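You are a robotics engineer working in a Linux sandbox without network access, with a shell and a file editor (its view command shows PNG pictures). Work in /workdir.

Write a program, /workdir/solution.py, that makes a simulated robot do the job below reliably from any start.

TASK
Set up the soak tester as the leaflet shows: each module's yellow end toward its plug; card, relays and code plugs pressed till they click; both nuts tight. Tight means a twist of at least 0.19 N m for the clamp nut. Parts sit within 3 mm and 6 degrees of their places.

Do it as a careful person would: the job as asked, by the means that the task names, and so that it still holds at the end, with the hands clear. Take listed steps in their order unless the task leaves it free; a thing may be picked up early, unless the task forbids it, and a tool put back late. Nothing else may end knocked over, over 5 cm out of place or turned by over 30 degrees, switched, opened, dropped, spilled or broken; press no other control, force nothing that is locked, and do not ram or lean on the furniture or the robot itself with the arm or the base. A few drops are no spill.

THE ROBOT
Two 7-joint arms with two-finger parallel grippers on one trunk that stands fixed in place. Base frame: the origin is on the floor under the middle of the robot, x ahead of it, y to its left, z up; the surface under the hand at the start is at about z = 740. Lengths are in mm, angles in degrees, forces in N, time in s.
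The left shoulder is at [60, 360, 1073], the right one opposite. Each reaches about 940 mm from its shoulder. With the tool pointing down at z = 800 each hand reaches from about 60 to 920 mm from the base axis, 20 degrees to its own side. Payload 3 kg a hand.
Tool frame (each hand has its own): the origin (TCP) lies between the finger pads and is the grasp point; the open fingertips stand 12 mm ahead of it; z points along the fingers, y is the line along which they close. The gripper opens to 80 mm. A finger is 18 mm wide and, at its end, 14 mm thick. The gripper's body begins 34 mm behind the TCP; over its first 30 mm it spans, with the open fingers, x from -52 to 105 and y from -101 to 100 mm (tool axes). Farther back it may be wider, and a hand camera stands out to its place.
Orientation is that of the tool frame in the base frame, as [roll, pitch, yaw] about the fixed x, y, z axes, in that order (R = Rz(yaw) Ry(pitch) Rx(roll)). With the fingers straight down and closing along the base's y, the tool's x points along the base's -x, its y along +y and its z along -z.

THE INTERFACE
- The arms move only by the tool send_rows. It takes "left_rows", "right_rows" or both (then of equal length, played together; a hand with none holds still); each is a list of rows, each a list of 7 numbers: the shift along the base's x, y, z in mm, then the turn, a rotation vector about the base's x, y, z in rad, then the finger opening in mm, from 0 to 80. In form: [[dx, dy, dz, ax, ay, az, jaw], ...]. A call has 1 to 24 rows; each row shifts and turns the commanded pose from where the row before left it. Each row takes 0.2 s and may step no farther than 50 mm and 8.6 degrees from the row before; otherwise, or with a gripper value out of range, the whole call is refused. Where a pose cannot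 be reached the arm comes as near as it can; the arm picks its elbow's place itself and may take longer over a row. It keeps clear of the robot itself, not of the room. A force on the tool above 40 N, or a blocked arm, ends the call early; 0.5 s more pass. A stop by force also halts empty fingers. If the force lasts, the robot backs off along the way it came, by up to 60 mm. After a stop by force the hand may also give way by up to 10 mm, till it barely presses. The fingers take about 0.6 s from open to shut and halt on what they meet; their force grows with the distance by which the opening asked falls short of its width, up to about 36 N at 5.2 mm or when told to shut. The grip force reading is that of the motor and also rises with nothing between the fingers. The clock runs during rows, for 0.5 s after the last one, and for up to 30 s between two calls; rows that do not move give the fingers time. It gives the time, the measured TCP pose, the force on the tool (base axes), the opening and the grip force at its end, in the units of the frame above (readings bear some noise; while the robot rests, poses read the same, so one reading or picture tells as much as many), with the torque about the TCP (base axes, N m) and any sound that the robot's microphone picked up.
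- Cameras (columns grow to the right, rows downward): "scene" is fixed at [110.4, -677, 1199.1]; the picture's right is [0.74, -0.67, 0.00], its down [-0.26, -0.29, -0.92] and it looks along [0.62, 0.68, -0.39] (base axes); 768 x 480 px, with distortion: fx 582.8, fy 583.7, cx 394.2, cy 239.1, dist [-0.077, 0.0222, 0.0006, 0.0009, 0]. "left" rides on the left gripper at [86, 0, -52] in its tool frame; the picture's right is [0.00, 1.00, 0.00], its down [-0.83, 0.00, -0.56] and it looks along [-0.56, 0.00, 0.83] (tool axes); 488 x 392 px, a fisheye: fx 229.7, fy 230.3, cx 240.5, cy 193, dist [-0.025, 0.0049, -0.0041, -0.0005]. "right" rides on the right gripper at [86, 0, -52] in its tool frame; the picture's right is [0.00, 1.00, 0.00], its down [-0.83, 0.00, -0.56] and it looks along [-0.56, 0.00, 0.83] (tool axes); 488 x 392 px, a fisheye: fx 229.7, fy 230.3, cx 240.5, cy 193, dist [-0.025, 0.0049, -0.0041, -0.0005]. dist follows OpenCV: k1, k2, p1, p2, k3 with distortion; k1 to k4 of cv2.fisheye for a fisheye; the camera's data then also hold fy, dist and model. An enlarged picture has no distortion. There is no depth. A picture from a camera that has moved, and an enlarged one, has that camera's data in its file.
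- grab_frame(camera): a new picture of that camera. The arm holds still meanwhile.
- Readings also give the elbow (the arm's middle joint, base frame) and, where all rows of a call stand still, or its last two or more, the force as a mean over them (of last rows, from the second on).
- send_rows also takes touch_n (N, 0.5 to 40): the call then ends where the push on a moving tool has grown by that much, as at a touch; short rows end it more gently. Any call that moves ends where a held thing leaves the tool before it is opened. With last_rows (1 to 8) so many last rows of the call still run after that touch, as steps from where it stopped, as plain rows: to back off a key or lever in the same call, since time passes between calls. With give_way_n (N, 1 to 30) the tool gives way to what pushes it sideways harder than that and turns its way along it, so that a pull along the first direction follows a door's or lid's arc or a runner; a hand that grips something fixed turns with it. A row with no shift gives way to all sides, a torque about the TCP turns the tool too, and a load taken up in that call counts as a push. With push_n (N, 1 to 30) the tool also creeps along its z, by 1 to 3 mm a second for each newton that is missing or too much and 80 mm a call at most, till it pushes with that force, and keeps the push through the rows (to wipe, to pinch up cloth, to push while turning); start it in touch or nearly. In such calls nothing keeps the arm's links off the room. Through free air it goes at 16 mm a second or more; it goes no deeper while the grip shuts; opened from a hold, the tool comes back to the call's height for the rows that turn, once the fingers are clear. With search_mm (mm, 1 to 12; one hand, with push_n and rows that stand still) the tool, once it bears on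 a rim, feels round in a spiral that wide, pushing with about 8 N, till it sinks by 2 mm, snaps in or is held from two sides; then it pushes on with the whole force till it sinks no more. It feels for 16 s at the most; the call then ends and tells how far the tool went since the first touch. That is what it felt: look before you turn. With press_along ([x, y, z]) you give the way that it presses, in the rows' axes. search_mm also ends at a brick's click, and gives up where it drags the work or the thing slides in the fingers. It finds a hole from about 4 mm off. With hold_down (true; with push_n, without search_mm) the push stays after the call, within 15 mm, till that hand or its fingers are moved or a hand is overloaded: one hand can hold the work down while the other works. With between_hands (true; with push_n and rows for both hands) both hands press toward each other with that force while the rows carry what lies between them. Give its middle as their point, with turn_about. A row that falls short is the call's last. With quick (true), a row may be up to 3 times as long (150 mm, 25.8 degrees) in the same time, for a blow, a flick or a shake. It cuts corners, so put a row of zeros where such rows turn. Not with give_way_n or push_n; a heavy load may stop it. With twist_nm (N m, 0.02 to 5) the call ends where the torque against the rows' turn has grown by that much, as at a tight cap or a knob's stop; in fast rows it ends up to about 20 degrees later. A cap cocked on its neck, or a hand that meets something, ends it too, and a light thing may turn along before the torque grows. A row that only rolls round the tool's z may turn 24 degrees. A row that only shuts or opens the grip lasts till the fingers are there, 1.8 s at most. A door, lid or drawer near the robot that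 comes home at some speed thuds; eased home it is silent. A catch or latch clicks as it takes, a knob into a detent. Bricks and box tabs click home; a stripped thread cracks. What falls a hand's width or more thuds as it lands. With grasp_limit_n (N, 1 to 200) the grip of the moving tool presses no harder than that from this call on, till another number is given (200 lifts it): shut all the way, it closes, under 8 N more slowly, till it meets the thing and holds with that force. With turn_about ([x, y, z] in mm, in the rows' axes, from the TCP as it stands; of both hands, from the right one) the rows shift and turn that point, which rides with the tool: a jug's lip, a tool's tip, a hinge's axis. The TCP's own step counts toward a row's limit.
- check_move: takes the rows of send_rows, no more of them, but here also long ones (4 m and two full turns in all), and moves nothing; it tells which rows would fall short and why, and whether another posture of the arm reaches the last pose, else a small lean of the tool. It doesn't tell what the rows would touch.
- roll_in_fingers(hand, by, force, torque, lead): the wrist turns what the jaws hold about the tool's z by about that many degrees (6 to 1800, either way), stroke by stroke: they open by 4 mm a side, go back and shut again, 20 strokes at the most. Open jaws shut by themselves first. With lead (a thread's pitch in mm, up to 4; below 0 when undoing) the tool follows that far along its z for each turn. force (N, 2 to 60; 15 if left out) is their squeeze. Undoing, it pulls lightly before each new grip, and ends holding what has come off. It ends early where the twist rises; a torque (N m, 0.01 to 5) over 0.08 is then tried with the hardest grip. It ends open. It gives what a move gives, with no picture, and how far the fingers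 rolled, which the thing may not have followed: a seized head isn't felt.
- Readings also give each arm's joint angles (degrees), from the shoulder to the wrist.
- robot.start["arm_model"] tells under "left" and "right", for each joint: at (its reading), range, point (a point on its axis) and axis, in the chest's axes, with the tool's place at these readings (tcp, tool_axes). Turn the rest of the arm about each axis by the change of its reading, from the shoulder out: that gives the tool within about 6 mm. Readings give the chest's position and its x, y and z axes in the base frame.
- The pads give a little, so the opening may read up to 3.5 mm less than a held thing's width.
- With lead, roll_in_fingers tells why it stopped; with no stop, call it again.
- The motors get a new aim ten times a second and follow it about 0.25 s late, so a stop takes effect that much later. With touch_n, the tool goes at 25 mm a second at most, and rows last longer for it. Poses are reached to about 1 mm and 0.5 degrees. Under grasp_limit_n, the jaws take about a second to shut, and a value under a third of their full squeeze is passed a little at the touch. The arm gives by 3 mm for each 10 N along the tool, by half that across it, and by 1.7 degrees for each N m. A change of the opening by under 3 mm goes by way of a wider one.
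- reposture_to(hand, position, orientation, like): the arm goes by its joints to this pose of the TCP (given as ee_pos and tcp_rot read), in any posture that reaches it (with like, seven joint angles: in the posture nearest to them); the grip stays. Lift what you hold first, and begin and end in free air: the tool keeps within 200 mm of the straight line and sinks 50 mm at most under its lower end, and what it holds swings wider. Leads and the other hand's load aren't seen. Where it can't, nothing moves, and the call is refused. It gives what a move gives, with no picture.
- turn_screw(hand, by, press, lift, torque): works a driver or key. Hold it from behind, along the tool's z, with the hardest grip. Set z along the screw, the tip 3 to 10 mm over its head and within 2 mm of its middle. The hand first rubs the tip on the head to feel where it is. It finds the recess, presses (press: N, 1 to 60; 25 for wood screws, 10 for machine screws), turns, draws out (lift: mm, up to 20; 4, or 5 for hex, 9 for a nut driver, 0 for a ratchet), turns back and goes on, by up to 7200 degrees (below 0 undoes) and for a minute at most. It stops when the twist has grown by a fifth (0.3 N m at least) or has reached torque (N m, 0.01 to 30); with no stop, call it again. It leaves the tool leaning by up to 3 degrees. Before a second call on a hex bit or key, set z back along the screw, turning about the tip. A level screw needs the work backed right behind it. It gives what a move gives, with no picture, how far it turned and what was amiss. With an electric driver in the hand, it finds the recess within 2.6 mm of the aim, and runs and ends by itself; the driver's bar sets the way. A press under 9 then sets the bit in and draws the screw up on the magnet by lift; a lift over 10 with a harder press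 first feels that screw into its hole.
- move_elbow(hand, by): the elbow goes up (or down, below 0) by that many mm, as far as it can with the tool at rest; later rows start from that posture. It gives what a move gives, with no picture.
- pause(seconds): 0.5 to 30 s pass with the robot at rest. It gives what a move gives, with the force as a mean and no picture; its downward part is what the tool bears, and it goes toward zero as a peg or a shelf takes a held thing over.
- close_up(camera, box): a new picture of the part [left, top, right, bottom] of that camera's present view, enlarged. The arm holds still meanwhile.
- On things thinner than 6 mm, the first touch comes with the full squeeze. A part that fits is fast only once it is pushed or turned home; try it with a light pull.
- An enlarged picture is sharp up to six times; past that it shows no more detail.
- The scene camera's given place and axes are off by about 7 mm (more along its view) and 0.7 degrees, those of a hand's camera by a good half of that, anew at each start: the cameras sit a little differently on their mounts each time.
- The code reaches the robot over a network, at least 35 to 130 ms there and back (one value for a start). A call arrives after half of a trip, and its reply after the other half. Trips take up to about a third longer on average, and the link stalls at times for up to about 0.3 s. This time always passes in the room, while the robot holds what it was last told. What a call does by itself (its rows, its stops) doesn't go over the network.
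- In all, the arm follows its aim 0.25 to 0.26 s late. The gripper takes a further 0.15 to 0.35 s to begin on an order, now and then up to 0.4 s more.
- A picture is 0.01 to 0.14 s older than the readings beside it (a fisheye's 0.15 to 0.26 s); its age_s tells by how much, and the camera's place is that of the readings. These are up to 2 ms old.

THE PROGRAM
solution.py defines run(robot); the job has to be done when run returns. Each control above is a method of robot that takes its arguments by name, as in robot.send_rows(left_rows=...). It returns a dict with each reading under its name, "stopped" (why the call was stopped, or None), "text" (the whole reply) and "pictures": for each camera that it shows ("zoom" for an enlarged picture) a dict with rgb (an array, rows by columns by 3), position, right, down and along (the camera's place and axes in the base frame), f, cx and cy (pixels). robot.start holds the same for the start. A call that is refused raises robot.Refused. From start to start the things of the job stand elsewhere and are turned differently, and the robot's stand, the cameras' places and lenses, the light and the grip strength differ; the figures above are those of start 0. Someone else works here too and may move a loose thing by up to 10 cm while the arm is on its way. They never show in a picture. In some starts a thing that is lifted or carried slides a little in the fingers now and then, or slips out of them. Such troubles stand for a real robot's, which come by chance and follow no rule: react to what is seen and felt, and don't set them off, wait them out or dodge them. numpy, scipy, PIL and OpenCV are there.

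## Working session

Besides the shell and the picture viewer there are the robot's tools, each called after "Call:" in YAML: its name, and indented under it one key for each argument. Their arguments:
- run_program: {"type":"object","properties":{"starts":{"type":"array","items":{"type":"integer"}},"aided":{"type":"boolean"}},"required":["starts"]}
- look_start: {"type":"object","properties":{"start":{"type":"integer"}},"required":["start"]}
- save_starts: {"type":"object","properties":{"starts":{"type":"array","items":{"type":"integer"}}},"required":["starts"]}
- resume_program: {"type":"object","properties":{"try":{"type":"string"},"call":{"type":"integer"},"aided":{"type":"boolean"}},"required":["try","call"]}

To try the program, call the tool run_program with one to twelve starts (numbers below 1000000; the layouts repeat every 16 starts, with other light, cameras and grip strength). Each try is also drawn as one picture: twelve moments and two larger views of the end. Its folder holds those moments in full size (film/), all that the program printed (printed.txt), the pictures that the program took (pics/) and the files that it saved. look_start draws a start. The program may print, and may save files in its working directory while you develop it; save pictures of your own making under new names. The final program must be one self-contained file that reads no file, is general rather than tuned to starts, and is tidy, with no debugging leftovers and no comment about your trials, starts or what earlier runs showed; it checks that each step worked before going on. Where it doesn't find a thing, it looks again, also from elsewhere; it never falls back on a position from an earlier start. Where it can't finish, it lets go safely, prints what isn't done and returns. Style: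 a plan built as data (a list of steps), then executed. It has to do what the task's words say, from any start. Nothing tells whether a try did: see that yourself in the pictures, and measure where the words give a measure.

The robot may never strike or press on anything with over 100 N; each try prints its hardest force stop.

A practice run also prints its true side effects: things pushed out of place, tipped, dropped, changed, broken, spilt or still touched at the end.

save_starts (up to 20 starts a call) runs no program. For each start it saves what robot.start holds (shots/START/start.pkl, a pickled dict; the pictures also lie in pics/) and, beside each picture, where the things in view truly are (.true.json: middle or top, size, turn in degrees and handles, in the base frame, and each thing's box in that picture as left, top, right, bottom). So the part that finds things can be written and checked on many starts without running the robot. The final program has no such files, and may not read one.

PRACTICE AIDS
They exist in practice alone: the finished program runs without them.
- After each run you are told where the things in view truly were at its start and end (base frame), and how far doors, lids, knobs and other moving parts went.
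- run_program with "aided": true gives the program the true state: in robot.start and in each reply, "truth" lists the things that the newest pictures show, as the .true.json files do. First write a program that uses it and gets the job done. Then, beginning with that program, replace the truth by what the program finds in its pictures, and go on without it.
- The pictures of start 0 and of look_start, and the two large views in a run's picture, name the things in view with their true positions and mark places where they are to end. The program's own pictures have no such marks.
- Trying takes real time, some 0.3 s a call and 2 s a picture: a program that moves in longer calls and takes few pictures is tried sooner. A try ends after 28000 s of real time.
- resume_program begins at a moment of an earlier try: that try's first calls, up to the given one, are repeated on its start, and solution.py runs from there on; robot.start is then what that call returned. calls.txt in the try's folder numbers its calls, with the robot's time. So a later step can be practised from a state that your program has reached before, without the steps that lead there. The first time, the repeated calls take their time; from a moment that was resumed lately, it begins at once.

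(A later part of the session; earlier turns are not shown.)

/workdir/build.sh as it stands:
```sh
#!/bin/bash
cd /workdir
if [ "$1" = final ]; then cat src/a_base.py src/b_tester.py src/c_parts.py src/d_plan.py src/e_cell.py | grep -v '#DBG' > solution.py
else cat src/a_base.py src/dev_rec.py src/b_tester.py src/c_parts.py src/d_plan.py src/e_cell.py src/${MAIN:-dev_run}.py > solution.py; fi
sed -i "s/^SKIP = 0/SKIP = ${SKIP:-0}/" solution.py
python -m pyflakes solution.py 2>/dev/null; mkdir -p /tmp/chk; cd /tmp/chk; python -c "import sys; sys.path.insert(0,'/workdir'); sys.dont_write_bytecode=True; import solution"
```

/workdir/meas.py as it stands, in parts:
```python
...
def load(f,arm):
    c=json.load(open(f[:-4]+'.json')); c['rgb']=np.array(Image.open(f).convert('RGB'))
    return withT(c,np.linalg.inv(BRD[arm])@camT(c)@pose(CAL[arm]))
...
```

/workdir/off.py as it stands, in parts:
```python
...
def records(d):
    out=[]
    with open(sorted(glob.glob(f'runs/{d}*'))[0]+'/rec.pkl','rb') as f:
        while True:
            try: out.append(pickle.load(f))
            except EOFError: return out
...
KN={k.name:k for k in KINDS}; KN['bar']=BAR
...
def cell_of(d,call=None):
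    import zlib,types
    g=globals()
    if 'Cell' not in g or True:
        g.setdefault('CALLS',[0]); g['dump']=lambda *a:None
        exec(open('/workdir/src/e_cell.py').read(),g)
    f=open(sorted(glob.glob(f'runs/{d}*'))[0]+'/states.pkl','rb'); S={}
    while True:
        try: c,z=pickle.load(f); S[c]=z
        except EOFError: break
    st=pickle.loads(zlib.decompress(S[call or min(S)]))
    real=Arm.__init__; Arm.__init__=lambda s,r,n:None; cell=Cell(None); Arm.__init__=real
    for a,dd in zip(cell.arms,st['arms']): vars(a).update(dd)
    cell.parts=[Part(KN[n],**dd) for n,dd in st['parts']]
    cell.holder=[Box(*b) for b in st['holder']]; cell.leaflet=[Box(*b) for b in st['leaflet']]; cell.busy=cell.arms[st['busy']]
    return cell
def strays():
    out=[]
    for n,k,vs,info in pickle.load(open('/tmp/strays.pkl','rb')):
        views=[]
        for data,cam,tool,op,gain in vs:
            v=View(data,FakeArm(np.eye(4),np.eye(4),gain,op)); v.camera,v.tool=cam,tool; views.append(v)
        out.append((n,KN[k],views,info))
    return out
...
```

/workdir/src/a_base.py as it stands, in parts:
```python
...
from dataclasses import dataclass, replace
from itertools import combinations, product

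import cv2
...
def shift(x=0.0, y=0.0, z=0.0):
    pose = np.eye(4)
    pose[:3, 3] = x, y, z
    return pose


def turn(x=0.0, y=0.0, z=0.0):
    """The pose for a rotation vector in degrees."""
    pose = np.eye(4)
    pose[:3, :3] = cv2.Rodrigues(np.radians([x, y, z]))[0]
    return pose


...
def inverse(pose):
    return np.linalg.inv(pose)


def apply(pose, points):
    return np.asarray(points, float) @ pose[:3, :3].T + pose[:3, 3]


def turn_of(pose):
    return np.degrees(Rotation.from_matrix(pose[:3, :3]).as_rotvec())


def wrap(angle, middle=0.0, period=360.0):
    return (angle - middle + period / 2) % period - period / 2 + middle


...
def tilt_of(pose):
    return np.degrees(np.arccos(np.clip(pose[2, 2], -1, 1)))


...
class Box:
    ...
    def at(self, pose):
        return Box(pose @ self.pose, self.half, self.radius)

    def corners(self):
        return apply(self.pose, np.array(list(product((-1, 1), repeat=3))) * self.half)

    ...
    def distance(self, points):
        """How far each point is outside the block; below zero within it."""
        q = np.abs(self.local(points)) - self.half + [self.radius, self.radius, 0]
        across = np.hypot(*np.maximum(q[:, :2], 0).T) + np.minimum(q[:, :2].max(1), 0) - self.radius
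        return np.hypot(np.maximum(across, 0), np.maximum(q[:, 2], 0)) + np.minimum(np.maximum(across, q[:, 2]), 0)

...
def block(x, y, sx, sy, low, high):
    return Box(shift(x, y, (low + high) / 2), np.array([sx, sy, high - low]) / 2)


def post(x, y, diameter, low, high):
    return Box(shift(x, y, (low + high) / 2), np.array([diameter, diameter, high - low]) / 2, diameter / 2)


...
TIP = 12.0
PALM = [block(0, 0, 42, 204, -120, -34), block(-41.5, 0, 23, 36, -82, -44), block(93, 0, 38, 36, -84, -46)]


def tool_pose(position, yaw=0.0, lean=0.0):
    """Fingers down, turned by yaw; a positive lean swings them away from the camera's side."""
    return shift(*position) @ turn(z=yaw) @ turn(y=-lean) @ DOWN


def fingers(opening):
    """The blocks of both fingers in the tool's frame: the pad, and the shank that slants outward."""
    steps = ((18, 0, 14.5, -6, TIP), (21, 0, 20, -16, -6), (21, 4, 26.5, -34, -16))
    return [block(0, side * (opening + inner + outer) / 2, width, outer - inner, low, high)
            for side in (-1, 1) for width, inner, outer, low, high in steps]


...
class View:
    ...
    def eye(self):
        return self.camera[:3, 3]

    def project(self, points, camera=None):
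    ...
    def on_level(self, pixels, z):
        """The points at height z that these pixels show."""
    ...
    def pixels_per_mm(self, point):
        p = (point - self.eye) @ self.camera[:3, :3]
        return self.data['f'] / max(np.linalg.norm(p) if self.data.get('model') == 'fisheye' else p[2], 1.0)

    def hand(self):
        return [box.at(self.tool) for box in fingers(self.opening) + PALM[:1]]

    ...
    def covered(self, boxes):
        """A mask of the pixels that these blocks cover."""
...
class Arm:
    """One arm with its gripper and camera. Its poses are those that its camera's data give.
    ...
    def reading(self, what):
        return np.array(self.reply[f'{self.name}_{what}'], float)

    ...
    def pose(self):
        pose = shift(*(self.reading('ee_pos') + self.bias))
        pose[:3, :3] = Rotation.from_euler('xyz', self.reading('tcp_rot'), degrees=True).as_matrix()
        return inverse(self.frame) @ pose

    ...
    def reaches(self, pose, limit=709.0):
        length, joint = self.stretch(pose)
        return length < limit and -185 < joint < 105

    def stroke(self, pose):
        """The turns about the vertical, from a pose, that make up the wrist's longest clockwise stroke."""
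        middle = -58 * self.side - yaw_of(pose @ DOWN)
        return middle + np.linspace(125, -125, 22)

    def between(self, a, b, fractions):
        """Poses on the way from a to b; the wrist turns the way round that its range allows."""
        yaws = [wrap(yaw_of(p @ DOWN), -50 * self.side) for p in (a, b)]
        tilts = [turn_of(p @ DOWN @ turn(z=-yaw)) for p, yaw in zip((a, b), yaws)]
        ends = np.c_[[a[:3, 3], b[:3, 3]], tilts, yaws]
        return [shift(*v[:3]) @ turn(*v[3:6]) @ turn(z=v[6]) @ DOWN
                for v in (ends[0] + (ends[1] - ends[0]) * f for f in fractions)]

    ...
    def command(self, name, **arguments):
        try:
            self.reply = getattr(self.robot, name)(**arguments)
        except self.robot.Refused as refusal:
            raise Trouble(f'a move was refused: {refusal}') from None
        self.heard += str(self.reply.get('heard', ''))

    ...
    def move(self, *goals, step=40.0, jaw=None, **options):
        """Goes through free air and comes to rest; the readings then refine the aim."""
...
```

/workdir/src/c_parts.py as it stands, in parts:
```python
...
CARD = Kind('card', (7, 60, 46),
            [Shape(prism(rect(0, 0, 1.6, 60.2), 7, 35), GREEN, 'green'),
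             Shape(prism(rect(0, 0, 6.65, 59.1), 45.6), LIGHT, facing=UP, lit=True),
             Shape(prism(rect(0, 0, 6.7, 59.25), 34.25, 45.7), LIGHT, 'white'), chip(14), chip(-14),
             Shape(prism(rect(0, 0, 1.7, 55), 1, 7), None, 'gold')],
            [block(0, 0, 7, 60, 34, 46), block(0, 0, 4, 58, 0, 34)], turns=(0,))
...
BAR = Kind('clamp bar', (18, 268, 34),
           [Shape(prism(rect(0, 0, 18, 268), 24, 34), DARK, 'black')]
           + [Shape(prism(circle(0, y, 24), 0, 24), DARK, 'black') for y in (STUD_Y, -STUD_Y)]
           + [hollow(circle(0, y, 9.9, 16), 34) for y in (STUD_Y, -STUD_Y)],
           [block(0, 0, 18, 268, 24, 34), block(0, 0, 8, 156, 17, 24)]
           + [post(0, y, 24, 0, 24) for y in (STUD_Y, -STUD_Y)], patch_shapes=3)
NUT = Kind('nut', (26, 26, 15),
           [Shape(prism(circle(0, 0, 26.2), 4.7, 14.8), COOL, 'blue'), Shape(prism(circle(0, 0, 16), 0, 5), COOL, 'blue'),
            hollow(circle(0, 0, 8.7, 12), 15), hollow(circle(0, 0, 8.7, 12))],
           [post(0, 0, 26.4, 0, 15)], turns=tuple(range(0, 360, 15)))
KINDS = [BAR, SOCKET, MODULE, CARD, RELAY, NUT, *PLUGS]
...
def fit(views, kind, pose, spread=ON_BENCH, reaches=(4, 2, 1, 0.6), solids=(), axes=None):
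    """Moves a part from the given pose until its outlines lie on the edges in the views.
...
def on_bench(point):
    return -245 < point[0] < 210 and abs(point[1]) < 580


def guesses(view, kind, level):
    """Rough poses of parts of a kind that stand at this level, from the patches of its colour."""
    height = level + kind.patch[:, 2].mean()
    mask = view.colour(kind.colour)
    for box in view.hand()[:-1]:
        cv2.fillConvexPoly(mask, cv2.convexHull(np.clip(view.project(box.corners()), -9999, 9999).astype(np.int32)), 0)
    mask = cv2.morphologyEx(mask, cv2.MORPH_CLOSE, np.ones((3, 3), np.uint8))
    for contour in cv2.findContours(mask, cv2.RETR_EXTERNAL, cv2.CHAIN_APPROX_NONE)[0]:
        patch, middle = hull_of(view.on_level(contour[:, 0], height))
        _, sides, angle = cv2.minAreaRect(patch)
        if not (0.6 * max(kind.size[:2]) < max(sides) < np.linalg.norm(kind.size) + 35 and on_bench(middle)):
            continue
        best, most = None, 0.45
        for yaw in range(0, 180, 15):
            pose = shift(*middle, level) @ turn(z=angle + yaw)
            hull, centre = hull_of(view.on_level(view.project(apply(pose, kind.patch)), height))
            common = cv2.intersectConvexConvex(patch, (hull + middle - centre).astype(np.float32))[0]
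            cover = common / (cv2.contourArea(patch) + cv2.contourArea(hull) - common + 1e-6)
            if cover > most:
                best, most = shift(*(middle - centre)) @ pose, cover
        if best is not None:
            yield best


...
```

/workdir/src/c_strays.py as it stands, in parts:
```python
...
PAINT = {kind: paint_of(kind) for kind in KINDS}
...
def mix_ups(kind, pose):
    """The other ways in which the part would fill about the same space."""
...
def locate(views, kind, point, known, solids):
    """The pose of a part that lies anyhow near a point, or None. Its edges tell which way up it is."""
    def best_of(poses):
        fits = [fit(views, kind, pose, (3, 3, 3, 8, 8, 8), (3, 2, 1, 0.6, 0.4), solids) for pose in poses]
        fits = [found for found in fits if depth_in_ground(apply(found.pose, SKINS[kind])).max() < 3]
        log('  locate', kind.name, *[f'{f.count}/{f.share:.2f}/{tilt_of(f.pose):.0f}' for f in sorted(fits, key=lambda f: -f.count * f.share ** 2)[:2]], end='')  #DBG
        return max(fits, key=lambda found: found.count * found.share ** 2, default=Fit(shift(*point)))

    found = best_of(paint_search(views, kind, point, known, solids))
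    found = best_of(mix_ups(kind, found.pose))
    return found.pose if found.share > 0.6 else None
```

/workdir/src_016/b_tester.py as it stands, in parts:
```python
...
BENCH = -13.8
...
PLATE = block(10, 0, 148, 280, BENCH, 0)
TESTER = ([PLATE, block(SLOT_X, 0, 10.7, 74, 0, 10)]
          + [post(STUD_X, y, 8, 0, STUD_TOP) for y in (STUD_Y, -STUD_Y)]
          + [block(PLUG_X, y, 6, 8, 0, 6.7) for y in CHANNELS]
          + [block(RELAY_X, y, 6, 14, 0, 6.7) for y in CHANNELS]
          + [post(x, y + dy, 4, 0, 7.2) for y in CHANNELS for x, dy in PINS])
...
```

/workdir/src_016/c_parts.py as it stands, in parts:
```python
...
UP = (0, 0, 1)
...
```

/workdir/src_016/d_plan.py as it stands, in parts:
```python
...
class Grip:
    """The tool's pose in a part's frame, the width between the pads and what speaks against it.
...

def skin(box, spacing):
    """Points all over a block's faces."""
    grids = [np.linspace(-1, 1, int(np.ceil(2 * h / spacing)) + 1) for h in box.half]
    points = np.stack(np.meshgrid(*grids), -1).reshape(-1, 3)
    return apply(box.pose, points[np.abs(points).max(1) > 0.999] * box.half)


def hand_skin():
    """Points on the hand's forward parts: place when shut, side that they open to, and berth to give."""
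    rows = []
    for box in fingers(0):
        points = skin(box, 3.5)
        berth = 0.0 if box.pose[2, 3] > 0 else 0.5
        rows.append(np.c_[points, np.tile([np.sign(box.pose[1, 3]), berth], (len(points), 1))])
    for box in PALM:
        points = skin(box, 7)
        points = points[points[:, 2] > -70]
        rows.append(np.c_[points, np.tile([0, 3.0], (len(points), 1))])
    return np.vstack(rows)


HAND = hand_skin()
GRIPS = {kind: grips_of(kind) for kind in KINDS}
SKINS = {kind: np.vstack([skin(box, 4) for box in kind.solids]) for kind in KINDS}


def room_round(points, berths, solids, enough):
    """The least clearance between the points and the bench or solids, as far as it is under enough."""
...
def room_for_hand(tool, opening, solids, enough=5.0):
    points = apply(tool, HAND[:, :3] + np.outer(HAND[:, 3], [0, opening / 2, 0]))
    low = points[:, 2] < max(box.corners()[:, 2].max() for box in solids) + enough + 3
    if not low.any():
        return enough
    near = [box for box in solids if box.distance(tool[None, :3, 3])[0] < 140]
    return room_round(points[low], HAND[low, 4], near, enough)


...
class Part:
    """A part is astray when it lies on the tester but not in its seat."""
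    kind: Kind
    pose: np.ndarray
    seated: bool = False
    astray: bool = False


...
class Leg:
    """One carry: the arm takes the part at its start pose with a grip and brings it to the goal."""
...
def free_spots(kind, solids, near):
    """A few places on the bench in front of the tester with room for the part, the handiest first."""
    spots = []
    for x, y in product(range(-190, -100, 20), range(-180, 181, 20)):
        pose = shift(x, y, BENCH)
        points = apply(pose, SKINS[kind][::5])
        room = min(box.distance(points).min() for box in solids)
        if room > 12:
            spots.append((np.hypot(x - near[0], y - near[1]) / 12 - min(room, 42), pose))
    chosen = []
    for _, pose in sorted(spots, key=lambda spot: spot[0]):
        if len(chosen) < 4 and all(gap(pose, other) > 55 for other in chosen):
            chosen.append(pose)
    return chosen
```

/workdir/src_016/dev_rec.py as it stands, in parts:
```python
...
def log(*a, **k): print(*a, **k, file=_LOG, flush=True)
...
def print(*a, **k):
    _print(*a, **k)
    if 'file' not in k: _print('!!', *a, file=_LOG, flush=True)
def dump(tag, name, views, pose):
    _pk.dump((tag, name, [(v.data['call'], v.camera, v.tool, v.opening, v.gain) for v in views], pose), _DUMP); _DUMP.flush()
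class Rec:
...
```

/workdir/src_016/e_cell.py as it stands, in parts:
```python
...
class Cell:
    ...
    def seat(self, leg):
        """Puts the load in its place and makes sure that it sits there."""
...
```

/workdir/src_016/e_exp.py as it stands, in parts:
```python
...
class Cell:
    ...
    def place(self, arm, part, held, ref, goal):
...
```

```bash
cd /workdir && cat > t2.py <<'E'
from off import *
def stretch(r,a):
    R_=Rotation.from_euler('xyz',r[a+'_tcp_rot'],degrees=True).as_matrix(); x,y,z=(np.array([60,360*(1 if a=='left' else -1),1073])-r[a+'_ee_pos'])@R_
    return np.hypot(z+207,np.hypot(x,y)-88)
for name in ('017_start0','017_start4','017_start2','017_start6','016_start26'):
  R=records(name); last={}
  for i,(n,kw,r) in enumerate(R):
    for a in ('left','right'):
      if n=='send_rows' and a+'_rows' in kw:
        j=np.array(r[a+'_joint angles'])
        if a in last and abs(j[0])>60 and abs(last[a][0][0])<110 and abs(j[0])-abs(last[a][0][0])>22: print(name[4:],i,a,'from',np.round(last[a][0]),round(last[a][1]),'to',np.round(j),round(stretch(r,a)),np.round(r[a+'_ee_pos']),np.round(r[a+'_tcp_rot']))
        last[a]=(j,stretch(r,a))
E
python t2.py | sed 's/\. / /g;s/  */ /g' | cut -c1-200
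```

```text
start0 97 left from [ 35 50 -18 77 17 55 58.] 650 to [ 69 50 -37 95 -4 40 90.] 596 [651 -11 837.] [-180 30 -135.]
start0 140 left from [ 46 -30 -59 142 -31 58 9.] 379 to [ 155 -78 -114 68 -38 80 -105.] 671 [726 140 836.] [-180 30 45.]
start0 169 left from [ 75 -81 -70 138 -68 96 35.] 378 to [ 126 -83 -103 88 -84 74 23.] 603 [762 386 818.] [180 4 171.]
start0 262 left from [ 71 -71 -71 138 -63 88 32.] 380 to [153 -58 -98 92 -58 82 60.] 594 [ 640 39 1014.] [180 -0 180.]
start0 293 right from [ 12 36 19 119 33 -3 -54.] 489 to [ 86 65 -58 97 31 42 70.] 583 [642 -2 826.] [180 30 135.]
start0 331 right from [ 32 39 -53 97 35 61 -32.] 582 to [ 106 29 -123 142 28 58 -36.] 379 [ 481 -469 1020.] [-180 0 -180.]
start0 367 right from [ 37 44 -16 97 63 22 -73.] 570 to [ 72 76 -63 76 40 51 63.] 649 [743 -25 839.] [180 30 135.]
start0 411 right from [ 39 33 -17 117 87 18 -100.] 463 to [ 89 69 -63 109 48 37 53.] 532 [646 -95 820.] [180 30 135.]
start0 421 right from [ 54 35 -64 107 36 61 -24.] 544 to [ 103 32 -120 142 32 59 -39.] 378 [ 479 -470 1019.] [-180 0 180.]
start0 479 right from [ 50 31 -58 108 30 59 -21.] 544 to [ 108 28 -124 143 28 57 -36.] 379 [ 480 -469 1020.] [-180 -0 -180.]
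start0 505 right from [ 59 45 -48 94 38 49 -2.] 592 to [ 113 26 -129 144 25 56 -34.] 376 [ 479 -468 1020.] [ 180 0 -180.]
start0 544 left from [ 42 34 -33 88 53 66 -100.] 610 to [ 72 15 -44 121 45 24 -51.] 477 [ 626 50 1017.] [180 30 135.]
start0 558 left from [ 59 33 -59 106 32 60 -13.] 550 to [ 107 28 -124 142 28 58 -36.] 380 [ 480 470 1022.] [180 0 180.]
start0 559 right from [ 74 -78 -70 138 -67 94 35.] 376 to [136 -69 -91 97 -70 87 52.] 571 [ 680 -180 980.] [-180 -0 180.]
start0 604 left from [ 62 36 -64 105 37 62 -16.] 550 to [ 104 31 -121 142 31 58 -38.] 378 [ 480 470 1020.] [180 0 180.]
start0 605 right from [ 64 -54 -70 140 -52 75 25.] 380 to [ 164 -74 -132 51 -49 71 111.] 700 [ 842 -276 826.] [180 0 90.]
start0 638 left from [ 64 39 -67 105 40 64 -17.] 550 to [ 102 32 -119 142 33 60 -40.] 380 [ 481 470 1022.] [180 0 180.]
start0 639 right from [ 59 -44 -68 140 -45 67 19.] 380 to [ 143 -41 -115 100 -41 66 41.] 568 [ 680 -180 980.] [-180 0 -180.]
start4 121 right from [ 14 34 17 125 -2 -6 -17.] 475 to [ 84 57 -50 96 14 44 85.] 593 [605 54 837.] [180 30 134.]
start4 170 left from [ 55 38 -27 122 37 -1 -2.] 477 to [ 82 64 -60 104 37 37 58.] 556 [673 91 837.] [ 180 30 -135.]
start4 185 left from [ 35 68 -32 65 36 56 -32.] 676 to [ 62 64 -36 75 41 54 16.] 650 [650 -70 765.] [180 -0 180.]
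start4 225 left from [ 51 -34 -62 142 -35 61 12.] 380 to [ 147 -55 -133 95 -51 50 26.] 587 [742 284 818.] [-180 4 171.]
start4 268 left from [ 75 -82 -69 137 -69 97 36.] 379 to [ 145 -87 -101 71 -83 81 18.] 656 [796 276 818.] [180 -0 163.]
start4 327 right from [ 53 75 -59 73 40 44 48.] 657 to [ 75 29 -62 106 29 63 2.] 552 [ 639 -141 1013.] [ 180 -0 -180.]
start4 335 right from [ 55 24 -69 114 26 60 -25.] 520 to [ 105 30 -122 142 30 58 -38.] 379 [ 481 -469 1020.] [-180 0 180.]
start4 336 left from [ 74 -78 -70 137 -67 94 34.] 379 to [152 -64 -94 91 -64 86 62.] 594 [ 640 39 1013.] [ 180 -0 -180.]
start4 386 right from [ 50 40 -21 109 82 18 -84.] 508 to [ 88 75 -66 92 45 49 64.] 599 [658 4 826.] [180 30 135.]
start4 400 right from [ 37 45 -60 97 42 65 -36.] 582 to [ 99 35 -117 142 36 61 -42.] 379 [ 480 -469 1019.] [ 180 -0 -180.]
start4 436 right from [ 44 52 -30 89 72 32 -76.] 597 to [ 66 81 -67 68 46 55 60.] 669 [778 -45 839.] [-180 30 135.]
start4 446 right from [ 60 32 -76 113 35 63 -31.] 518 to [ 99 35 -117 142 36 61 -42.] 379 [ 481 -470 1020.] [-180 0 -180.]
start4 478 right from [ 46 38 -26 112 86 24 -96.] 491 to [ 85 72 -65 102 50 41 52.] 559 [676 -90 825.] [180 30 135.]
start4 488 right from [ 59 30 -74 113 33 62 -30.] 519 to [ 101 34 -118 142 34 60 -41.] 377 [ 480 -469 1020.] [180 0 180.]
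start4 520 right from [ 44 40 -22 106 78 22 -86.] 522 to [ 81 74 -65 92 46 46 57.] 597 [699 -55 833.] [-180 30 135.]
start4 530 right from [ 55 37 -66 107 38 62 -26.] 545 to [ 101 32 -119 142 33 60 -40.] 379 [ 480 -470 1019.] [ 180 0 -180.]
start4 558 right from [ 31 50 -21 84 44 73 -143.] 626 to [ 62 37 -32 110 30 41 -123.] 535 [590 -35 832.] [180 1 -45.]
start4 562 right from [ 49 33 -22 120 94 17 -101.] 445 to [ 94 70 -65 110 50 39 56.] 525 [616 -64 820.] [180 30 135.]
start4 572 right from [ 59 29 -74 113 32 62 -29.] 519 to [ 102 33 -119 142 33 60 -40.] 380 [ 480 -469 1020.] [-180 -0 -180.]
start4 614 right from [ 51 43 -55 102 47 48 -23.] 558 to [ 103 31 -120 142 32 59 -39.] 378 [ 480 -469 1019.] [180 0 180.]
start4 637 left from [-20 -26 49 164 32 8 0.] 263 to [-101 -16 102 120 19 58 82.] 496 [ 613 305 1028.] [180 -0 -90.]
start4 639 left from [-101 -16 102 120 19 58 82.] 496 to [-126 -51 140 69 32 71 14.] 669 [720 1 953.] [-180 -0 -180.]
start4 675 right from [ 28 77 -43 52 47 65 -12.] 699 to [ 71 47 -48 117 55 42 -14.] 491 [ 590 -145 785.] [-180 -0 -179.]
start4 704 right from [ 54 36 -65 107 37 62 -25.] 544 to [ 102 32 -119 142 32 59 -40.] 379 [ 481 -470 1019.] [180 0 180.]
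start2 129 left from [ 5 38 20 110 12 7 -39.] 540 to [ 67 58 -45 84 10 45 79.] 633 [711 5 862.] [ 180 30 -135.]
start2 325 right from [ -8 39 26 122 -18 -4 -18.] 483 to [ 70 50 -42 104 2 32 84.] 564 [657 -55 821.] [-180 30 135.]
start2 391 right from [ 39 47 -17 92 59 22 -67.] 588 to [ 68 77 -62 67 36 55 68.] 672 [752 3 841.] [-180 30 135.]
start2 435 right from [ 17 29 -19 122 78 29 -113.] 450 to [ 72 57 -57 124 56 18 25.] 458 [ 652 -307 826.] [-180 30 135.]
start2 480 right from [ 35 39 -14 106 72 19 -85.] 526 to [ 79 72 -63 92 44 44 57.] 597 [709 -72 832.] [-180 30 135.]
start2 514 right from [ 48 50 -50 88 44 52 -13.] 611 to [ 106 29 -123 143 29 58 -37.] 378 [ 481 -466 1021.] [ 180 0 -180.]
start2 547 right from [ 48 58 -41 67 42 67 -84.] 670 to [ 74 54 -61 92 51 55 -0.] 594 [701 -50 924.] [-180 10 -180.]
start2 549 right from [ 74 54 -61 92 51 55 -0.] 594 to [ 101 33 -119 142 34 60 -41.] 381 [ 481 -472 1022.] [ 180 0 -180.]
start2 554 left from [ 45 29 -34 96 52 62 -102.] 579 to [ 74 12 -43 127 45 20 -51.] 447 [ 595 51 1003.] [-180 30 135.]
start2 566 left from [ 66 23 -69 115 25 59 -15.] 514 to [ 107 28 -124 142 27 57 -35.] 381 [ 482 469 1020.] [180 -0 180.]
start2 586 right from [ 30 78 -48 56 53 61 1.] 692 to [ 71 62 -48 90 54 50 6.] 601 [650 3 781.] [-180 4 178.]
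start2 593 right from [ 67 71 -45 66 48 58 21.] 673 to [ 109 27 -125 143 27 57 -35.] 379 [ 481 -469 1021.] [-180 0 180.]
start2 610 left from [ 65 44 -48 97 37 47 4.] 583 to [ 113 25 -129 143 24 55 -33.] 378 [ 481 470 1020.] [ 180 0 -180.]
start2 635 right from [ 50 31 -59 107 31 59 -22.] 544 to [ 106 29 -122 142 29 58 -37.] 381 [ 482 -469 1020.] [ 180 -0 -180.]
start2 644 left from [ 59 32 -59 106 31 60 -13.] 549 to [ 108 27 -124 142 26 57 -35.] 382 [ 482 471 1020.] [180 -0 180.]
start6 123 right from [ 7 38 19 118 -16 -2 -9.] 504 to [ 70 53 -38 90 -1 44 91.] 614 [645 45 836.] [180 30 135.]
start6 339 right from [ 51 31 -60 108 32 60 -22.] 543 to [ 107 28 -123 142 28 57 -36.] 380 [ 482 -469 1019.] [ 180 -0 -180.]
start6 371 right from [ 16 42 -6 99 60 24 -86.] 562 to [ 65 70 -58 91 41 36 49.] 602 [ 767 -179 827.] [-180 30 135.]
start6 395 right from [ 16 35 -13 112 72 26 -102.] 502 to [ 70 64 -59 110 50 27 36.] 526 [ 709 -250 825.] [-180 30 135.]
start6 405 right from [ 57 26 -71 114 28 61 -27.] 520 to [ 104 30 -121 142 30 58 -38.] 378 [ 481 -468 1019.] [180 0 180.]
start6 437 right from [ 17 33 -18 116 77 30 -111.] 479 to [ 69 60 -57 118 57 21 26.] 486 [ 680 -303 821.] [180 30 135.]
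start6 439 right from [ 69 60 -57 118 57 21 26.] 486 to [ 106 29 -122 142 29 58 -37.] 380 [ 482 -468 1019.] [-180 0 180.]
start6 457 right from [ 106 29 -122 142 29 58 -37.] 380 to [ 164 -78 -114 65 -38 77 -100.] 676 [710 -48 839.] [-180 30 -45.]
start6 491 right from [ 76 -81 -70 137 -69 97 36.] 379 to [ 122 -82 -101 96 -83 78 65.] 571 [ 717 -368 826.] [-180 -0 152.]
start6 507 right from [110 -76 -90 119 -86 76 50.] 469 to [ 159 -88 -101 55 -82 82 45.] 690 [ 822 -205 824.] [180 0 169.]
start6 546 left from [-24 -28 60 157 23 14 17.] 304 to [-94 -22 102 116 24 62 86.] 512 [ 615 229 1041.] [-180 0 -90.]
start6 548 left from [-94 -22 102 116 24 62 86.] 512 to [-121 -36 136 92 27 63 9.] 603 [681 81 980.] [180 0 180.]
start6 557 right from [ 73 -77 -70 138 -66 93 34.] 379 to [136 -68 -92 98 -69 86 52.] 568 [ 679 -179 980.] [-180 0 180.]
start6 601 right from [ 73 -76 -70 138 -66 92 34.] 379 to [ 130 -84 -105 93 -117 52 -104.] 578 [ 817 -289 845.] [-168 -35 -22.]
start6 636 left from [-40 29 54 106 -28 59 25.] 550 to [-66 -24 50 143 23 55 -32.] 378 [ 480 469 1019.] [ 180 -0 -180.]
start26 289 left from [ 29 71 -33 60 37 58 5.] 686 to [ 64 48 -31 104 38 39 10.] 555 [590 11 765.] [-180 0 180.]
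```

```bash
cd /workdir && grep -l check_move runs/*/solution.py | head; grep -h -A4 "check_move" runs/*/solution.py | head -30; grep -h -i "short\|reach" runs/00*/printed.txt | cut -c1-330 | sort -u | head -8
```

```text
SHORT time: 16.9
SHORT time: 18.4
SHORT time: 22.6
SHORT time: 23.8
SHORT time: 25.0
SHORT time: 4.6
SHORT time: 44.3
SHORT time: 51.5
```

```bash
cd /workdir && cat > src/dev_reach.py <<'E'


def run(robot):
    robot = Rec(robot)
    arm = Arm(robot, 'right')
    park = tool_pose([480, -470, 1020])
    arm.move(park)
    log('park', arm.reading('joint angles'))
    out = []
    for x, y in ((600, -50), (650, -150), (620, -300), (650, 50)):
        for yaw in (-90, -45, 0, 45, 90, 135, 180):
            for lean in (-55, -30, 30):
                goal = tool_pose([x, y, 755], yaw, lean)
                poses = arm.between(arm.aim, shift(z=100) @ goal, np.arange(1, 9) / 8) + [goal]
                rows = [np.r_[(b - a)[:3, 3], np.radians(turn_of(b @ inverse(a))), 40] for a, b in zip([arm.aim, *poses], poses)]
                r = robot.check_move(right_rows=np.round(rows, 5).tolist())
                out.append((x, y, yaw, lean, r))
    _pk.dump(out, open('reach.pkl', 'wb'))
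    arm.move(tool_pose([650, -50, 830], 135, 30)); log(arm.reading('joint angles'))
    arm.move(park); log(arm.reading('joint angles'))
    arm.command('reposture_to', hand='right', position=[480, -470, 1020], orientation=[180, 0, 180], like=[0, -20, 0, 140, 0, 60, 0])
    log(arm.reply['text'])
E
sed -i 's#src/c_parts.py src/d_plan.py#src/c_parts.py src/c_strays.py src/d_plan.py#g' build.sh && MAIN=dev_reach ./build.sh
```

```text
(no output)
```

Call:
run_program:
  starts: [0]

```text
start 0: the program ran to its end; ended at 22 s after 88 calls; force stops 0; side effects: none; picture: runs/018_start0/film.png
truly, at the start (base frame, mm): test socket middle [614.0, 19.0, 745.0], turned -75.0 degrees; test socket middle [685.0, 115.0, 745.0], turned -122.0 degrees; test socket middle [823.0, 154.0, 745.0], turned -64.0 degrees; test socket middle [688.0, 200.0, 745.0], turned -62.0 degrees; reference module middle [620.0, 279.0, 744.0], turned -121.0 degrees; reference module middle [790.0, 374.0, 744.0], turned -111.0 degrees; reference module middle [740.0, 274.0, 744.0], turned -57.0 degrees; reference module middle [683.0, 350.0, 744.0], turned -99.0 degrees; clamp bar middle [913.0, 123.0, 757.0], turned -82.0 degrees; logger card middle [903.0, -392.0, 769.0], turned -111.0 degrees; relay middle [743.0, -256.0, 750.0], turned -107.0 degrees; relay middle [792.0, -270.0, 750.0], turned -82.0 degrees; relay middle [671.0, -253.0, 750.0], turned -86.0 degrees; relay middle [835.0, -330.0, 750.0], turned -73.0 degrees; code plug middle [597.0, -299.0, 748.0], turned -85.0 degrees; code plug middle [645.0, -131.0, 748.0], turned -115.0 degrees
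truly, at the end (base frame, mm): test socket middle [614.0, 19.0, 745.0], turned -75.0 degrees; test socket middle [685.0, 115.0, 745.0], turned -122.0 degrees; test socket middle [823.0, 154.0, 745.0], turned -64.0 degrees; test socket middle [688.0, 200.0, 745.0], turned -62.0 degrees; reference module middle [620.0, 279.0, 744.0], turned -121.0 degrees; reference module middle [790.0, 374.0, 744.0], turned -111.0 degrees; reference module middle [740.0, 274.0, 744.0], turned -57.0 degrees; reference module middle [683.0, 350.0, 744.0], turned -99.0 degrees; clamp bar middle [913.0, 123.0, 757.0], turned -82.0 degrees; logger card middle [903.0, -392.0, 769.0], turned -111.0 degrees; relay middle [743.0, -256.0, 750.0], turned -107.0 degrees; relay middle [792.0, -270.0, 750.0], turned -82.0 degrees; relay middle [671.0, -253.0, 750.0], turned -86.0 degrees; relay middle [835.0, -330.0, 750.0], turned -73.0 degrees; code plug middle [597.0, -299.0, 748.0], turned -85.0 degrees; code plug middle [645.0, -131.0, 748.0], turned -115.0 degrees
```

```bash
cd /workdir && cut -c1-700 runs/018_start0/log.txt | head -14; cat > t2.py <<'E'
from off import *
import re
O=pickle.load(open('runs/018_start0/reach.pkl','rb'))
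print({k:v for k,v in O[1][4].items()})
S=np.array([60,-360,1073.])
def model(pose):
    x,y,z=(S-pose[:3,3])@pose[:3,:3]; L=np.hypot(z+207,np.hypot(x,y)-88); j=wrap(-np.degrees(np.arctan2(y,x)),-45)
    zt=pose[:3,2]; out=pose[:3,3]-S
    for _ in range(3):
        u=out-(out@zt)*zt; u/=np.linalg.norm(u); w=pose[:3,3]-207*zt-88*u-S; l=np.linalg.norm(w)
        g=np.arccos(np.clip((l*l+392.8**2-326.6**2)/(2*l*392.8),-1,1))+np.radians(12.1); d=w/l; dn=-np.array(UP)+d*d[2]; dn/=np.linalg.norm(dn)
        out=d*np.cos(g)+dn*np.sin(g)
    x,y,z=-out@pose[:3,:3]
    return round(L),round(j),round(l),round(np.degrees(np.arccos(-z))),round(wrap(-np.degrees(np.arctan2(y,x)),-45))
for x,y,yaw,lean,r in O:
    m=model(tool_pose([x,y,755],yaw,lean)); t=r['text']; ok=not re.search('short by|falls? short',t)
    mod=m[0]<709 and -185<m[1]<105
    if ok!=mod or m[3]<20: print(x,y,yaw,lean,m,ok,'' if ok else t[:130])
E
python t2.py | cut -c1-600
```

```text
park [ -6.3 -15.8  -8.1 143.8  -2.8  51.8 -12.3]
[   6.5   47.4   18.6   87.3   15.7   60.5 -123.4]
[ -6.2 -15.9  -8.4 143.9  -2.4  51.8 -12.8]
time: 22.0
left_ee_pos: [549.6, 190.3, 1100.0]
left_tcp_rot: [180.0, 0.0, -180.0]
left_wrist_force: [-0.5, 0.6, 0.1]
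left_wrist_torque: [0.02, -0.01, -0.01]
left_width: 79.8
left_grasp_force: 0.1
left_joint angles: [14.3, -6.3, 4.7, 121.5, 0.6, 64.8, 18.7]
left_elbow: [103.6, 340.8, 1394.1]
right_ee_pos: [480.0, -470.0, 1020.0]
right_tcp_rot: [180.0, -0.2, -180.0]
{'stopped': None, 'text': 'every row is in reach', 'every row is in reach': '', 'pictures': {}}
600 -50 -90 30 (607, 128, 610, 61, -216) True 
600 -50 0 30 (486, 45, 502, 15, -220) True 
600 -50 45 30 (481, -24, 488, 15, -167) True 
600 -50 180 -30 (486, -135, 502, 15, -40) True 
650 -150 -90 30 (595, 120, 600, 56, -221) True 
650 -150 0 30 (485, 31, 495, 14, -201) True 
650 -150 45 30 (488, -39, 500, 14, -148) True 
650 -150 180 -30 (485, -149, 495, 14, -21) True 
620 -300 -90 30 (512, 111, 523, 44, -221) True 
620 -300 0 30 (425, 10, 457, 16, -178) True 
620 -300 45 30 (437, -58, 466, 19, -143) True 
620 -300 180 -55 (434, -135, 462, 37, -4) False right hand would fall short: row 9 (row 9: joint 5 at its end (1 is at the shoulder); short by 14.0 mm and 1.0 degrees; no clear p
620 -300 180 -30 (425, -170, 457, 16, 2) True 
650 50 -90 -30 (600, 108, 610, 31, 76) True 
650 50 -45 30 (635, 94, 641, 48, 115) False right hand would fall short: row 8, 9 (row 8: the arm would meet the other arm; short by 46.0 mm and 4.0 degrees; another posture 
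650 50 0 30 (580, 49, 590, 18, 99) True 
650 50 45 30 (570, -16, 570, 7, -134) True 
650 50 90 -30 (708, -49, 709, 82, -42) False right hand would fall short: row 8 (row 8: the arm would meet the other arm; short by 40.0 mm and 7.0 degrees; another posture of 
650 50 135 -30 (635, -86, 641, 48, -65) False right hand would fall short: row 8, 9 (row 8: the arm would meet the other arm; short by 47.0 mm and 12.0 degrees; another posture
650 50 180 -30 (580, -131, 590, 18, -81) True 
```

```bash
cd /workdir && python - <<'E'
p='src/c_strays.py'; s=open(p).read()
s=s.replace("""    found = best_of(mix_ups(kind, found.pose))
    return found.pose if found.share > 0.6 else None
""","""    found = best_of(mix_ups(kind, found.pose))
    if found.share < 0.6:
        return None
    pose = min((found.pose @ turn(z=yaw) for yaw in (range(90) if kind is NUT else [0])), key=lambda p: abs(p[2, 1]))
    down = max([*np.eye(3), *-np.eye(3)], key=lambda axis: pose[2, :3] @ axis)
    slant = np.degrees(np.cross(pose[:3, :3] @ down, UP))
    level = shift(*kind.middle(pose)) @ turn(*slant) @ shift(*-kind.middle(pose)) @ pose
    flat = fit(views, kind, level, (3, 3, 3, 0.01, 0.01, 8), (2, 1, 0.6, 0.4), solids)
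    return flat.pose if np.linalg.norm(slant) < 9 and flat.count > 0.88 * found.count else pose


def odd_patches(views, kind, known):
    \"\"\"Points where the views show a patch of a part's main colours that no known thing accounts for.

    Each comes with a measure of how unlike the part its size is.
    \"\"\"
    area = np.prod(sorted(kind.size)[1:]) * (0.3 if kind is CARD else 0.8)
    for view, colour in product(views, ('green', 'white') if kind is CARD else [kind.colour]):
        scale = view.pixels_per_mm(view.on_level(view.size / 2, 0)[0])
        explained = cv2.dilate(view.covered(known[colour] + view.hand()[:-1]), np.ones((int(2 * scale) * 2 + 1,) * 2))
        mask = cv2.morphologyEx(view.colour(colour) & ~explained, cv2.MORPH_OPEN, np.ones((int(scale) * 2 + 1,) * 2))
        _, _, stats, middles = cv2.connectedComponentsWithStats(mask)
        for pixels, middle in zip(stats[1:, 4], middles[1:]):
            point = view.on_level(middle, 9)[0]
            if PLATE.distance(point[None] * [1, 1, 0])[0] > 3:
                point = view.on_level(middle, BENCH + 8)[0]
            unlike = abs(np.log(pixels / view.pixels_per_mm(point) ** 2 / area))
            if on_bench(point) and unlike < 2.3:
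                yield point, unlike
""")
open(p,'w').write(s)

p='src/c_parts.py'; s=open(p).read()
s=s.replace("[post(0, 0, 26.4, 0, 15)], turns","[post(0, 0, 26.4, 4.7, 15), post(0, 0, 16, 0, 5)], turns")
s=s.replace("""    for box in view.hand()[:-1]:
        cv2.fillConvexPoly(mask, cv2.convexHull(np.clip(view.project(box.corners()), -9999, 9999).astype(np.int32)), 0)
    mask = cv2.morphologyEx(mask,""","""    mask = cv2.morphologyEx(mask,""").replace("    mask = view.colour(kind.colour)\n    mask = cv2","    mask = view.colour(kind.colour) & ~view.covered(view.hand()[:-1])\n    mask = cv2")
open(p,'w').write(s)

p='src/a_base.py'; s=open(p).read()
s=s.replace("""block(93, 0, 38, 36, -84, -46)]
""","""block(93, 0, 38, 36, -84, -46)]
WRIST = post(0, 0, 100, -210, -115)
POSTURE = (0, -16, 0, 144, 0, 52, 0)
""")
s=s.replace('''    def stroke(self''','''    def twisted(self):
        """Whether the elbow has worked its way far round."""
        return np.abs(self.reading('joint angles')[[0, 2]]).max() > 70

    def stroke(self''')
open(p,'w').write(s)

p='src/d_plan.py'; s=open(p).read()
a=s.index('def skin(')
s=s[:a]+'''def grips_all_round(kind, pose):
    """Grips from above across any two of a part's faces that stand about upright at this pose."""
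    grips, middle = [], kind.solids[0].pose[:3, 3]
    for across, first, second in (np.roll(np.eye(3), k, axis=0) for k in range(3)):
        width = across @ kind.size
        if width > 70 or abs(pose[2, :3] @ across) > 0.5:
            continue
        centre = middle + across * (across @ (kind.box.pose[:3, 3] - middle))
        face = np.array(list(product(np.arange(-29.5, 30), repeat=2))) @ [first, second]
        for side in (-0.5, 0.5):
            gaps = [box.distance(centre + face + side * width * across) for box in kind.solids]
            face = face[np.min(gaps, axis=0) < 0.45]
        for sign, angle in product((1, -1), np.radians(range(0, 360, 5))):
            along, axes = first * np.cos(angle) + second * np.sin(angle), shift(*centre)
            axes[:3, :3] = np.c_[np.cross(sign * across, along), sign * across, along]
            if pose[2, :3] @ along > -0.5:
                continue
            spots = face @ axes[:3, [0, 2]]
            for x, z in product(np.arange(-9, 9.1, 1.5), np.arange(0, 20, 1.5)):
                touched = spots[(np.abs(spots + [x, z - 3]) < 9).all(1)]
                if len(touched) >= 24:
                    cost = 400 / min(len(touched), 160) + np.linalg.norm(touched.mean(0)) / 2 + (x / 8) ** 2
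                    grips.append(Grip(axes @ shift(-x, 0, -z), width, cost, True))
    return grips


'''+s[a:]
s=s.replace('''    """Points on the hand's forward parts: place when shut, side that they open to, and berth to give."""''','''    """Points on the hand: place when shut, side that they open to, and berth to give."""''')
s=s.replace('''    for box in PALM:
        points = skin(box, 7)
        points = points[points[:, 2] > -70]
        rows.append(np.c_[points, np.tile([0, 3.0], (len(points), 1))])
''','''    for box in [*PALM, WRIST]:
        points = skin(box, 7)
        points = points[box.distance(points) < 3]
        rows.append(np.c_[points, np.tile([0, 3.0], (len(points), 1))])
''')
s=s.replace('''HAND = hand_skin()
''','''HAND = hand_skin()
HAND_CORNERS = np.vstack([np.c_[box.corners(), np.full(8, berth)]
                          for boxes, berth in ((fingers(30), 0.0), (PALM, 3.0)) for box in boxes])
''')
s=s.replace('''    low = points[:, 2] < max(box.corners()[:, 2].max() for box in solids) + enough + 3
    if not low.any():
        return enough
    near = [box for box in solids if box.distance(tool[None, :3, 3])[0] < 140]
    return room_round(points[low], HAND[low, 4], near, enough)
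''','''    near = [box for box in solids if np.linalg.norm(box.pose[:3, 3] - tool[:3, 3]) - np.linalg.norm(box.half) < 200]
    top = max([BENCH] + [box.pose[2, 3] + np.abs(box.pose[2, :3]) @ box.half for box in near])
    low = points[:, 2] < top + enough + 3
    return room_round(points[low], HAND[low, 4], near, enough) if low.any() else enough
''')
s=s.replace('''    """A part is astray when it lies on the tester but not in its seat."""
    kind: Kind
    pose: np.ndarray
    seated: bool = False
    astray: bool = False
''','''    """A part that is in doubt has to be looked at from all sides before it is taken."""
    kind: Kind
    pose: np.ndarray
    seated: bool = False
    in_doubt: bool = False

    @property
    def astray(self):
        """Whether it neither stands on the bench nor sits in its seat."""
        return not self.seated and (tilt_of(self.pose) > 6 or self.pose[2, 3] > BENCH + 9)
''')
s=s.replace('''    for x, y in product(range(-190, -100, 20), range(-180, 181, 20)):''','''    for x, y in product(range(-190 if kind is not BAR else -150, -100, 20), range(-180, 181, 20)):''')
s+='''

def settling(kind, up):
    """The cost of letting a part go with this direction of its own upward: the quarter turns that it
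    then still lacks, and how far it tips before it lies. The card has to lie with its chips up."""
    if kind is CARD:
        return np.inf if abs(up[0]) < 0.08 or up[2] < -0.2 else 40 * (up[0] > 0) + 15 * (1 - abs(up[0]))
    _, aside, down = np.argsort(np.abs(up))
    slant = np.arccos(min(abs(up[down]), 1)) / np.arctan2(kind.size[aside], kind.size[down])
    return np.inf if slant > 0.55 else 40 * (1 - round(up[2])) + 30 * slant ** 2


@cache
def ways_to_lie(kind, axis):
    """Poses on the bench's level, turned about one of the part's axes, from which it settles; and their costs."""
    poses = [turn(x=90 * (axis == 2)) @ turn(*np.eye(3)[axis] * angle) for angle in range(0, 360, 5)]
    poses = [shift(*-kind.middle(pose)[:2], BENCH - apply(pose, SKINS[kind])[:, 2].min()) @ pose for pose in poses]
    return np.array(poses), np.array([settling(kind, pose[2, :3]) for pose in poses])


def strain(tools):
    """The cost of the hand's lean and nearness to the bench at each of these poses."""
    room = (tools[:, 2, :3] @ HAND_CORNERS[:, :3].T - HAND_CORNERS[:, 3]).min(1) + tools[:, 2, 3] - BENCH
    return np.where((room > 0.8) & (tools[:, 2, 2] < -0.48), 6 * (1 + tools[:, 2, 2]) + 3 / np.clip(room, 0.8, 3), np.inf)


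def best_way_to_lie(kind, grip):
    poses, costs = ways_to_lie(kind, int(np.abs(grip.tool[:3, 1]).argmax()))
    costs = costs + strain(poses @ grip.tool)
    return costs.min(), poses[costs.argmin()]


def places_to_lie(arm, kind, grip, lying, solids, near):
    """Free places for a part that is let go at this slant, with room for the hand, the handiest first."""
    places = []
    for x, y, yaw in product((-190, -160, -130), range(-240, 241, 40), range(0, 360, 30)):
        pose = shift(x, y) @ turn(z=yaw) @ lying
        tool = pose @ grip.tool
        if arm.reaches(tool, 690):
            awkward = abs(arm.stretch(tool)[0] - 590) / 40 + abs(arm.stretch(tool)[1] + 40) / 60
            places.append((np.hypot(x - near[0], y - near[1]) / 60 + awkward, pose))
    for berth in (45, 25, 10):
        for _, pose in sorted(places, key=lambda place: place[0]):
            points = apply(pose, SKINS[kind][::5])
            if (min(box.distance(points).min() for box in solids) > berth
                    and room_for_hand(shift(z=5) @ pose @ grip.tool, grip.width + 7, solids, 6) > 5):
                yield pose


def righting_legs(arms, part, solids):
    """Carries that bring a part to a free place and as near to upright as the hand's lean allows."""
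    kind, options = part.kind, []
    for grip in GRIPS[kind] if kind is BAR else grips_all_round(kind, part.pose):
        cost = grip.cost + strain((part.pose @ grip.tool)[None])[0]
        if cost < np.inf and any(arm.reaches(part.pose @ grip.tool) for arm in arms):
            letting_go, lying = best_way_to_lie(kind, grip)
            options.append((cost + letting_go, grip, lying))
    legs = []
    for cost, grip, lying in sorted(options, key=lambda option: option[0]):
        if cost > min([leg.cost for leg in legs], default=1e9) + 3:
            break
        room = room_for_hand(part.pose @ grip.tool, grip.width + 7, solids)
        legs += [Leg(cost + 6 / room, arm, part, grip, part.pose, lying, False)
                 for arm in arms if room >= 0.5 and arm.reaches(part.pose @ grip.tool)]
    for leg in sorted(legs, key=lambda leg: leg.cost):
        for goal in islice(places_to_lie(leg.arm, kind, leg.grip, leg.goal, solids, part.pose[:2, 3]), 12):
            yield replace(leg, goal=goal)


def flat_card_leg(arms, part, seat, solids):
    """A carry of a fallen card straight to its slot: the hand leans one way here and the other way there."""
    best = None
    for grip in grips_all_round(CARD, part.pose):
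        ends = np.array([part.pose, seat]) @ grip.tool
        cost = grip.cost + strain(ends).sum()
        for arm in arms:
            if grip.width == CARD.size[1] and cost < (best.cost if best else np.inf) and all(map(arm.reaches, ends)):
                rooms = np.array([room_for_hand(tool, grip.width + 7, solids) for tool in ends])
                if rooms.min() >= 0.5 and (not best or cost + (3 / rooms).sum() < best.cost):
                    best = Leg(cost + (3 / rooms).sum(), arm, part, grip, part.pose, seat, True)
    return best
'''
open(p,'w').write(s)
p='src/a_base.py'; s=open(p).read()
s=s.replace("from itertools import combinations, product\n","from functools import cache\nfrom itertools import combinations, islice, product\n")
open(p,'w').write(s)
E
python - <<'E'
import re
s=open('/workdir/off.py').read()
s=s.replace("Part(KN[n],**dd) for n,dd in st['parts']","Part(KN[n],dd['pose'],dd['seated']) for n,dd in st['parts']")
open('/workdir/off.py','w').write(s)
E
cat > t.py <<'E'
from off import *
import off,collections
S=strays(); out=[]; rng=np.random.default_rng(1); off.log=lambda *a,**k:None
for i,(n,kind,views,(c,t,kn)) in enumerate(S):
    parts=[(KN[a],p) for a,p in kn]
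    solids=TESTER+[b.at(p) for k,p in parts for b in k.solids]
    known=collections.defaultdict(list,black=TESTER[1:],green=[PLATE])
    for k,p in parts:
        for col in PAINT[k]: known[col]=known[col]+[k.box.at(p)]
    f=locate(views,kind,c+rng.normal(size=3)*6,known,solids)
    out.append((kind.name,f,kn))
    if f is None: print(i,kind.name,'NONE'); continue
    err=kind.middle(f)-c
    if np.linalg.norm(err)>2.6 or abs(tilt_of(f)-t['tilt'])>1.2: print(i,kind.name,err.round(1),round(tilt_of(f)),t['tilt'])
pickle.dump(out,open('/tmp/located.pkl','wb'))
E
time python t.py
```

```text
8 clamp bar NONE
23 card [-0.5 -0.1 -0.7] 90 85
27 clamp bar NONE
33 clamp bar NONE
36 card [-1.   0.4 -0.3] 90 85
42 clamp bar NONE
44 card [-0.5 -0.7 -0.2] 59 61
50 clamp bar NONE
real	6m6.033s
user	6m49.090s
sys	0m34.630s
```

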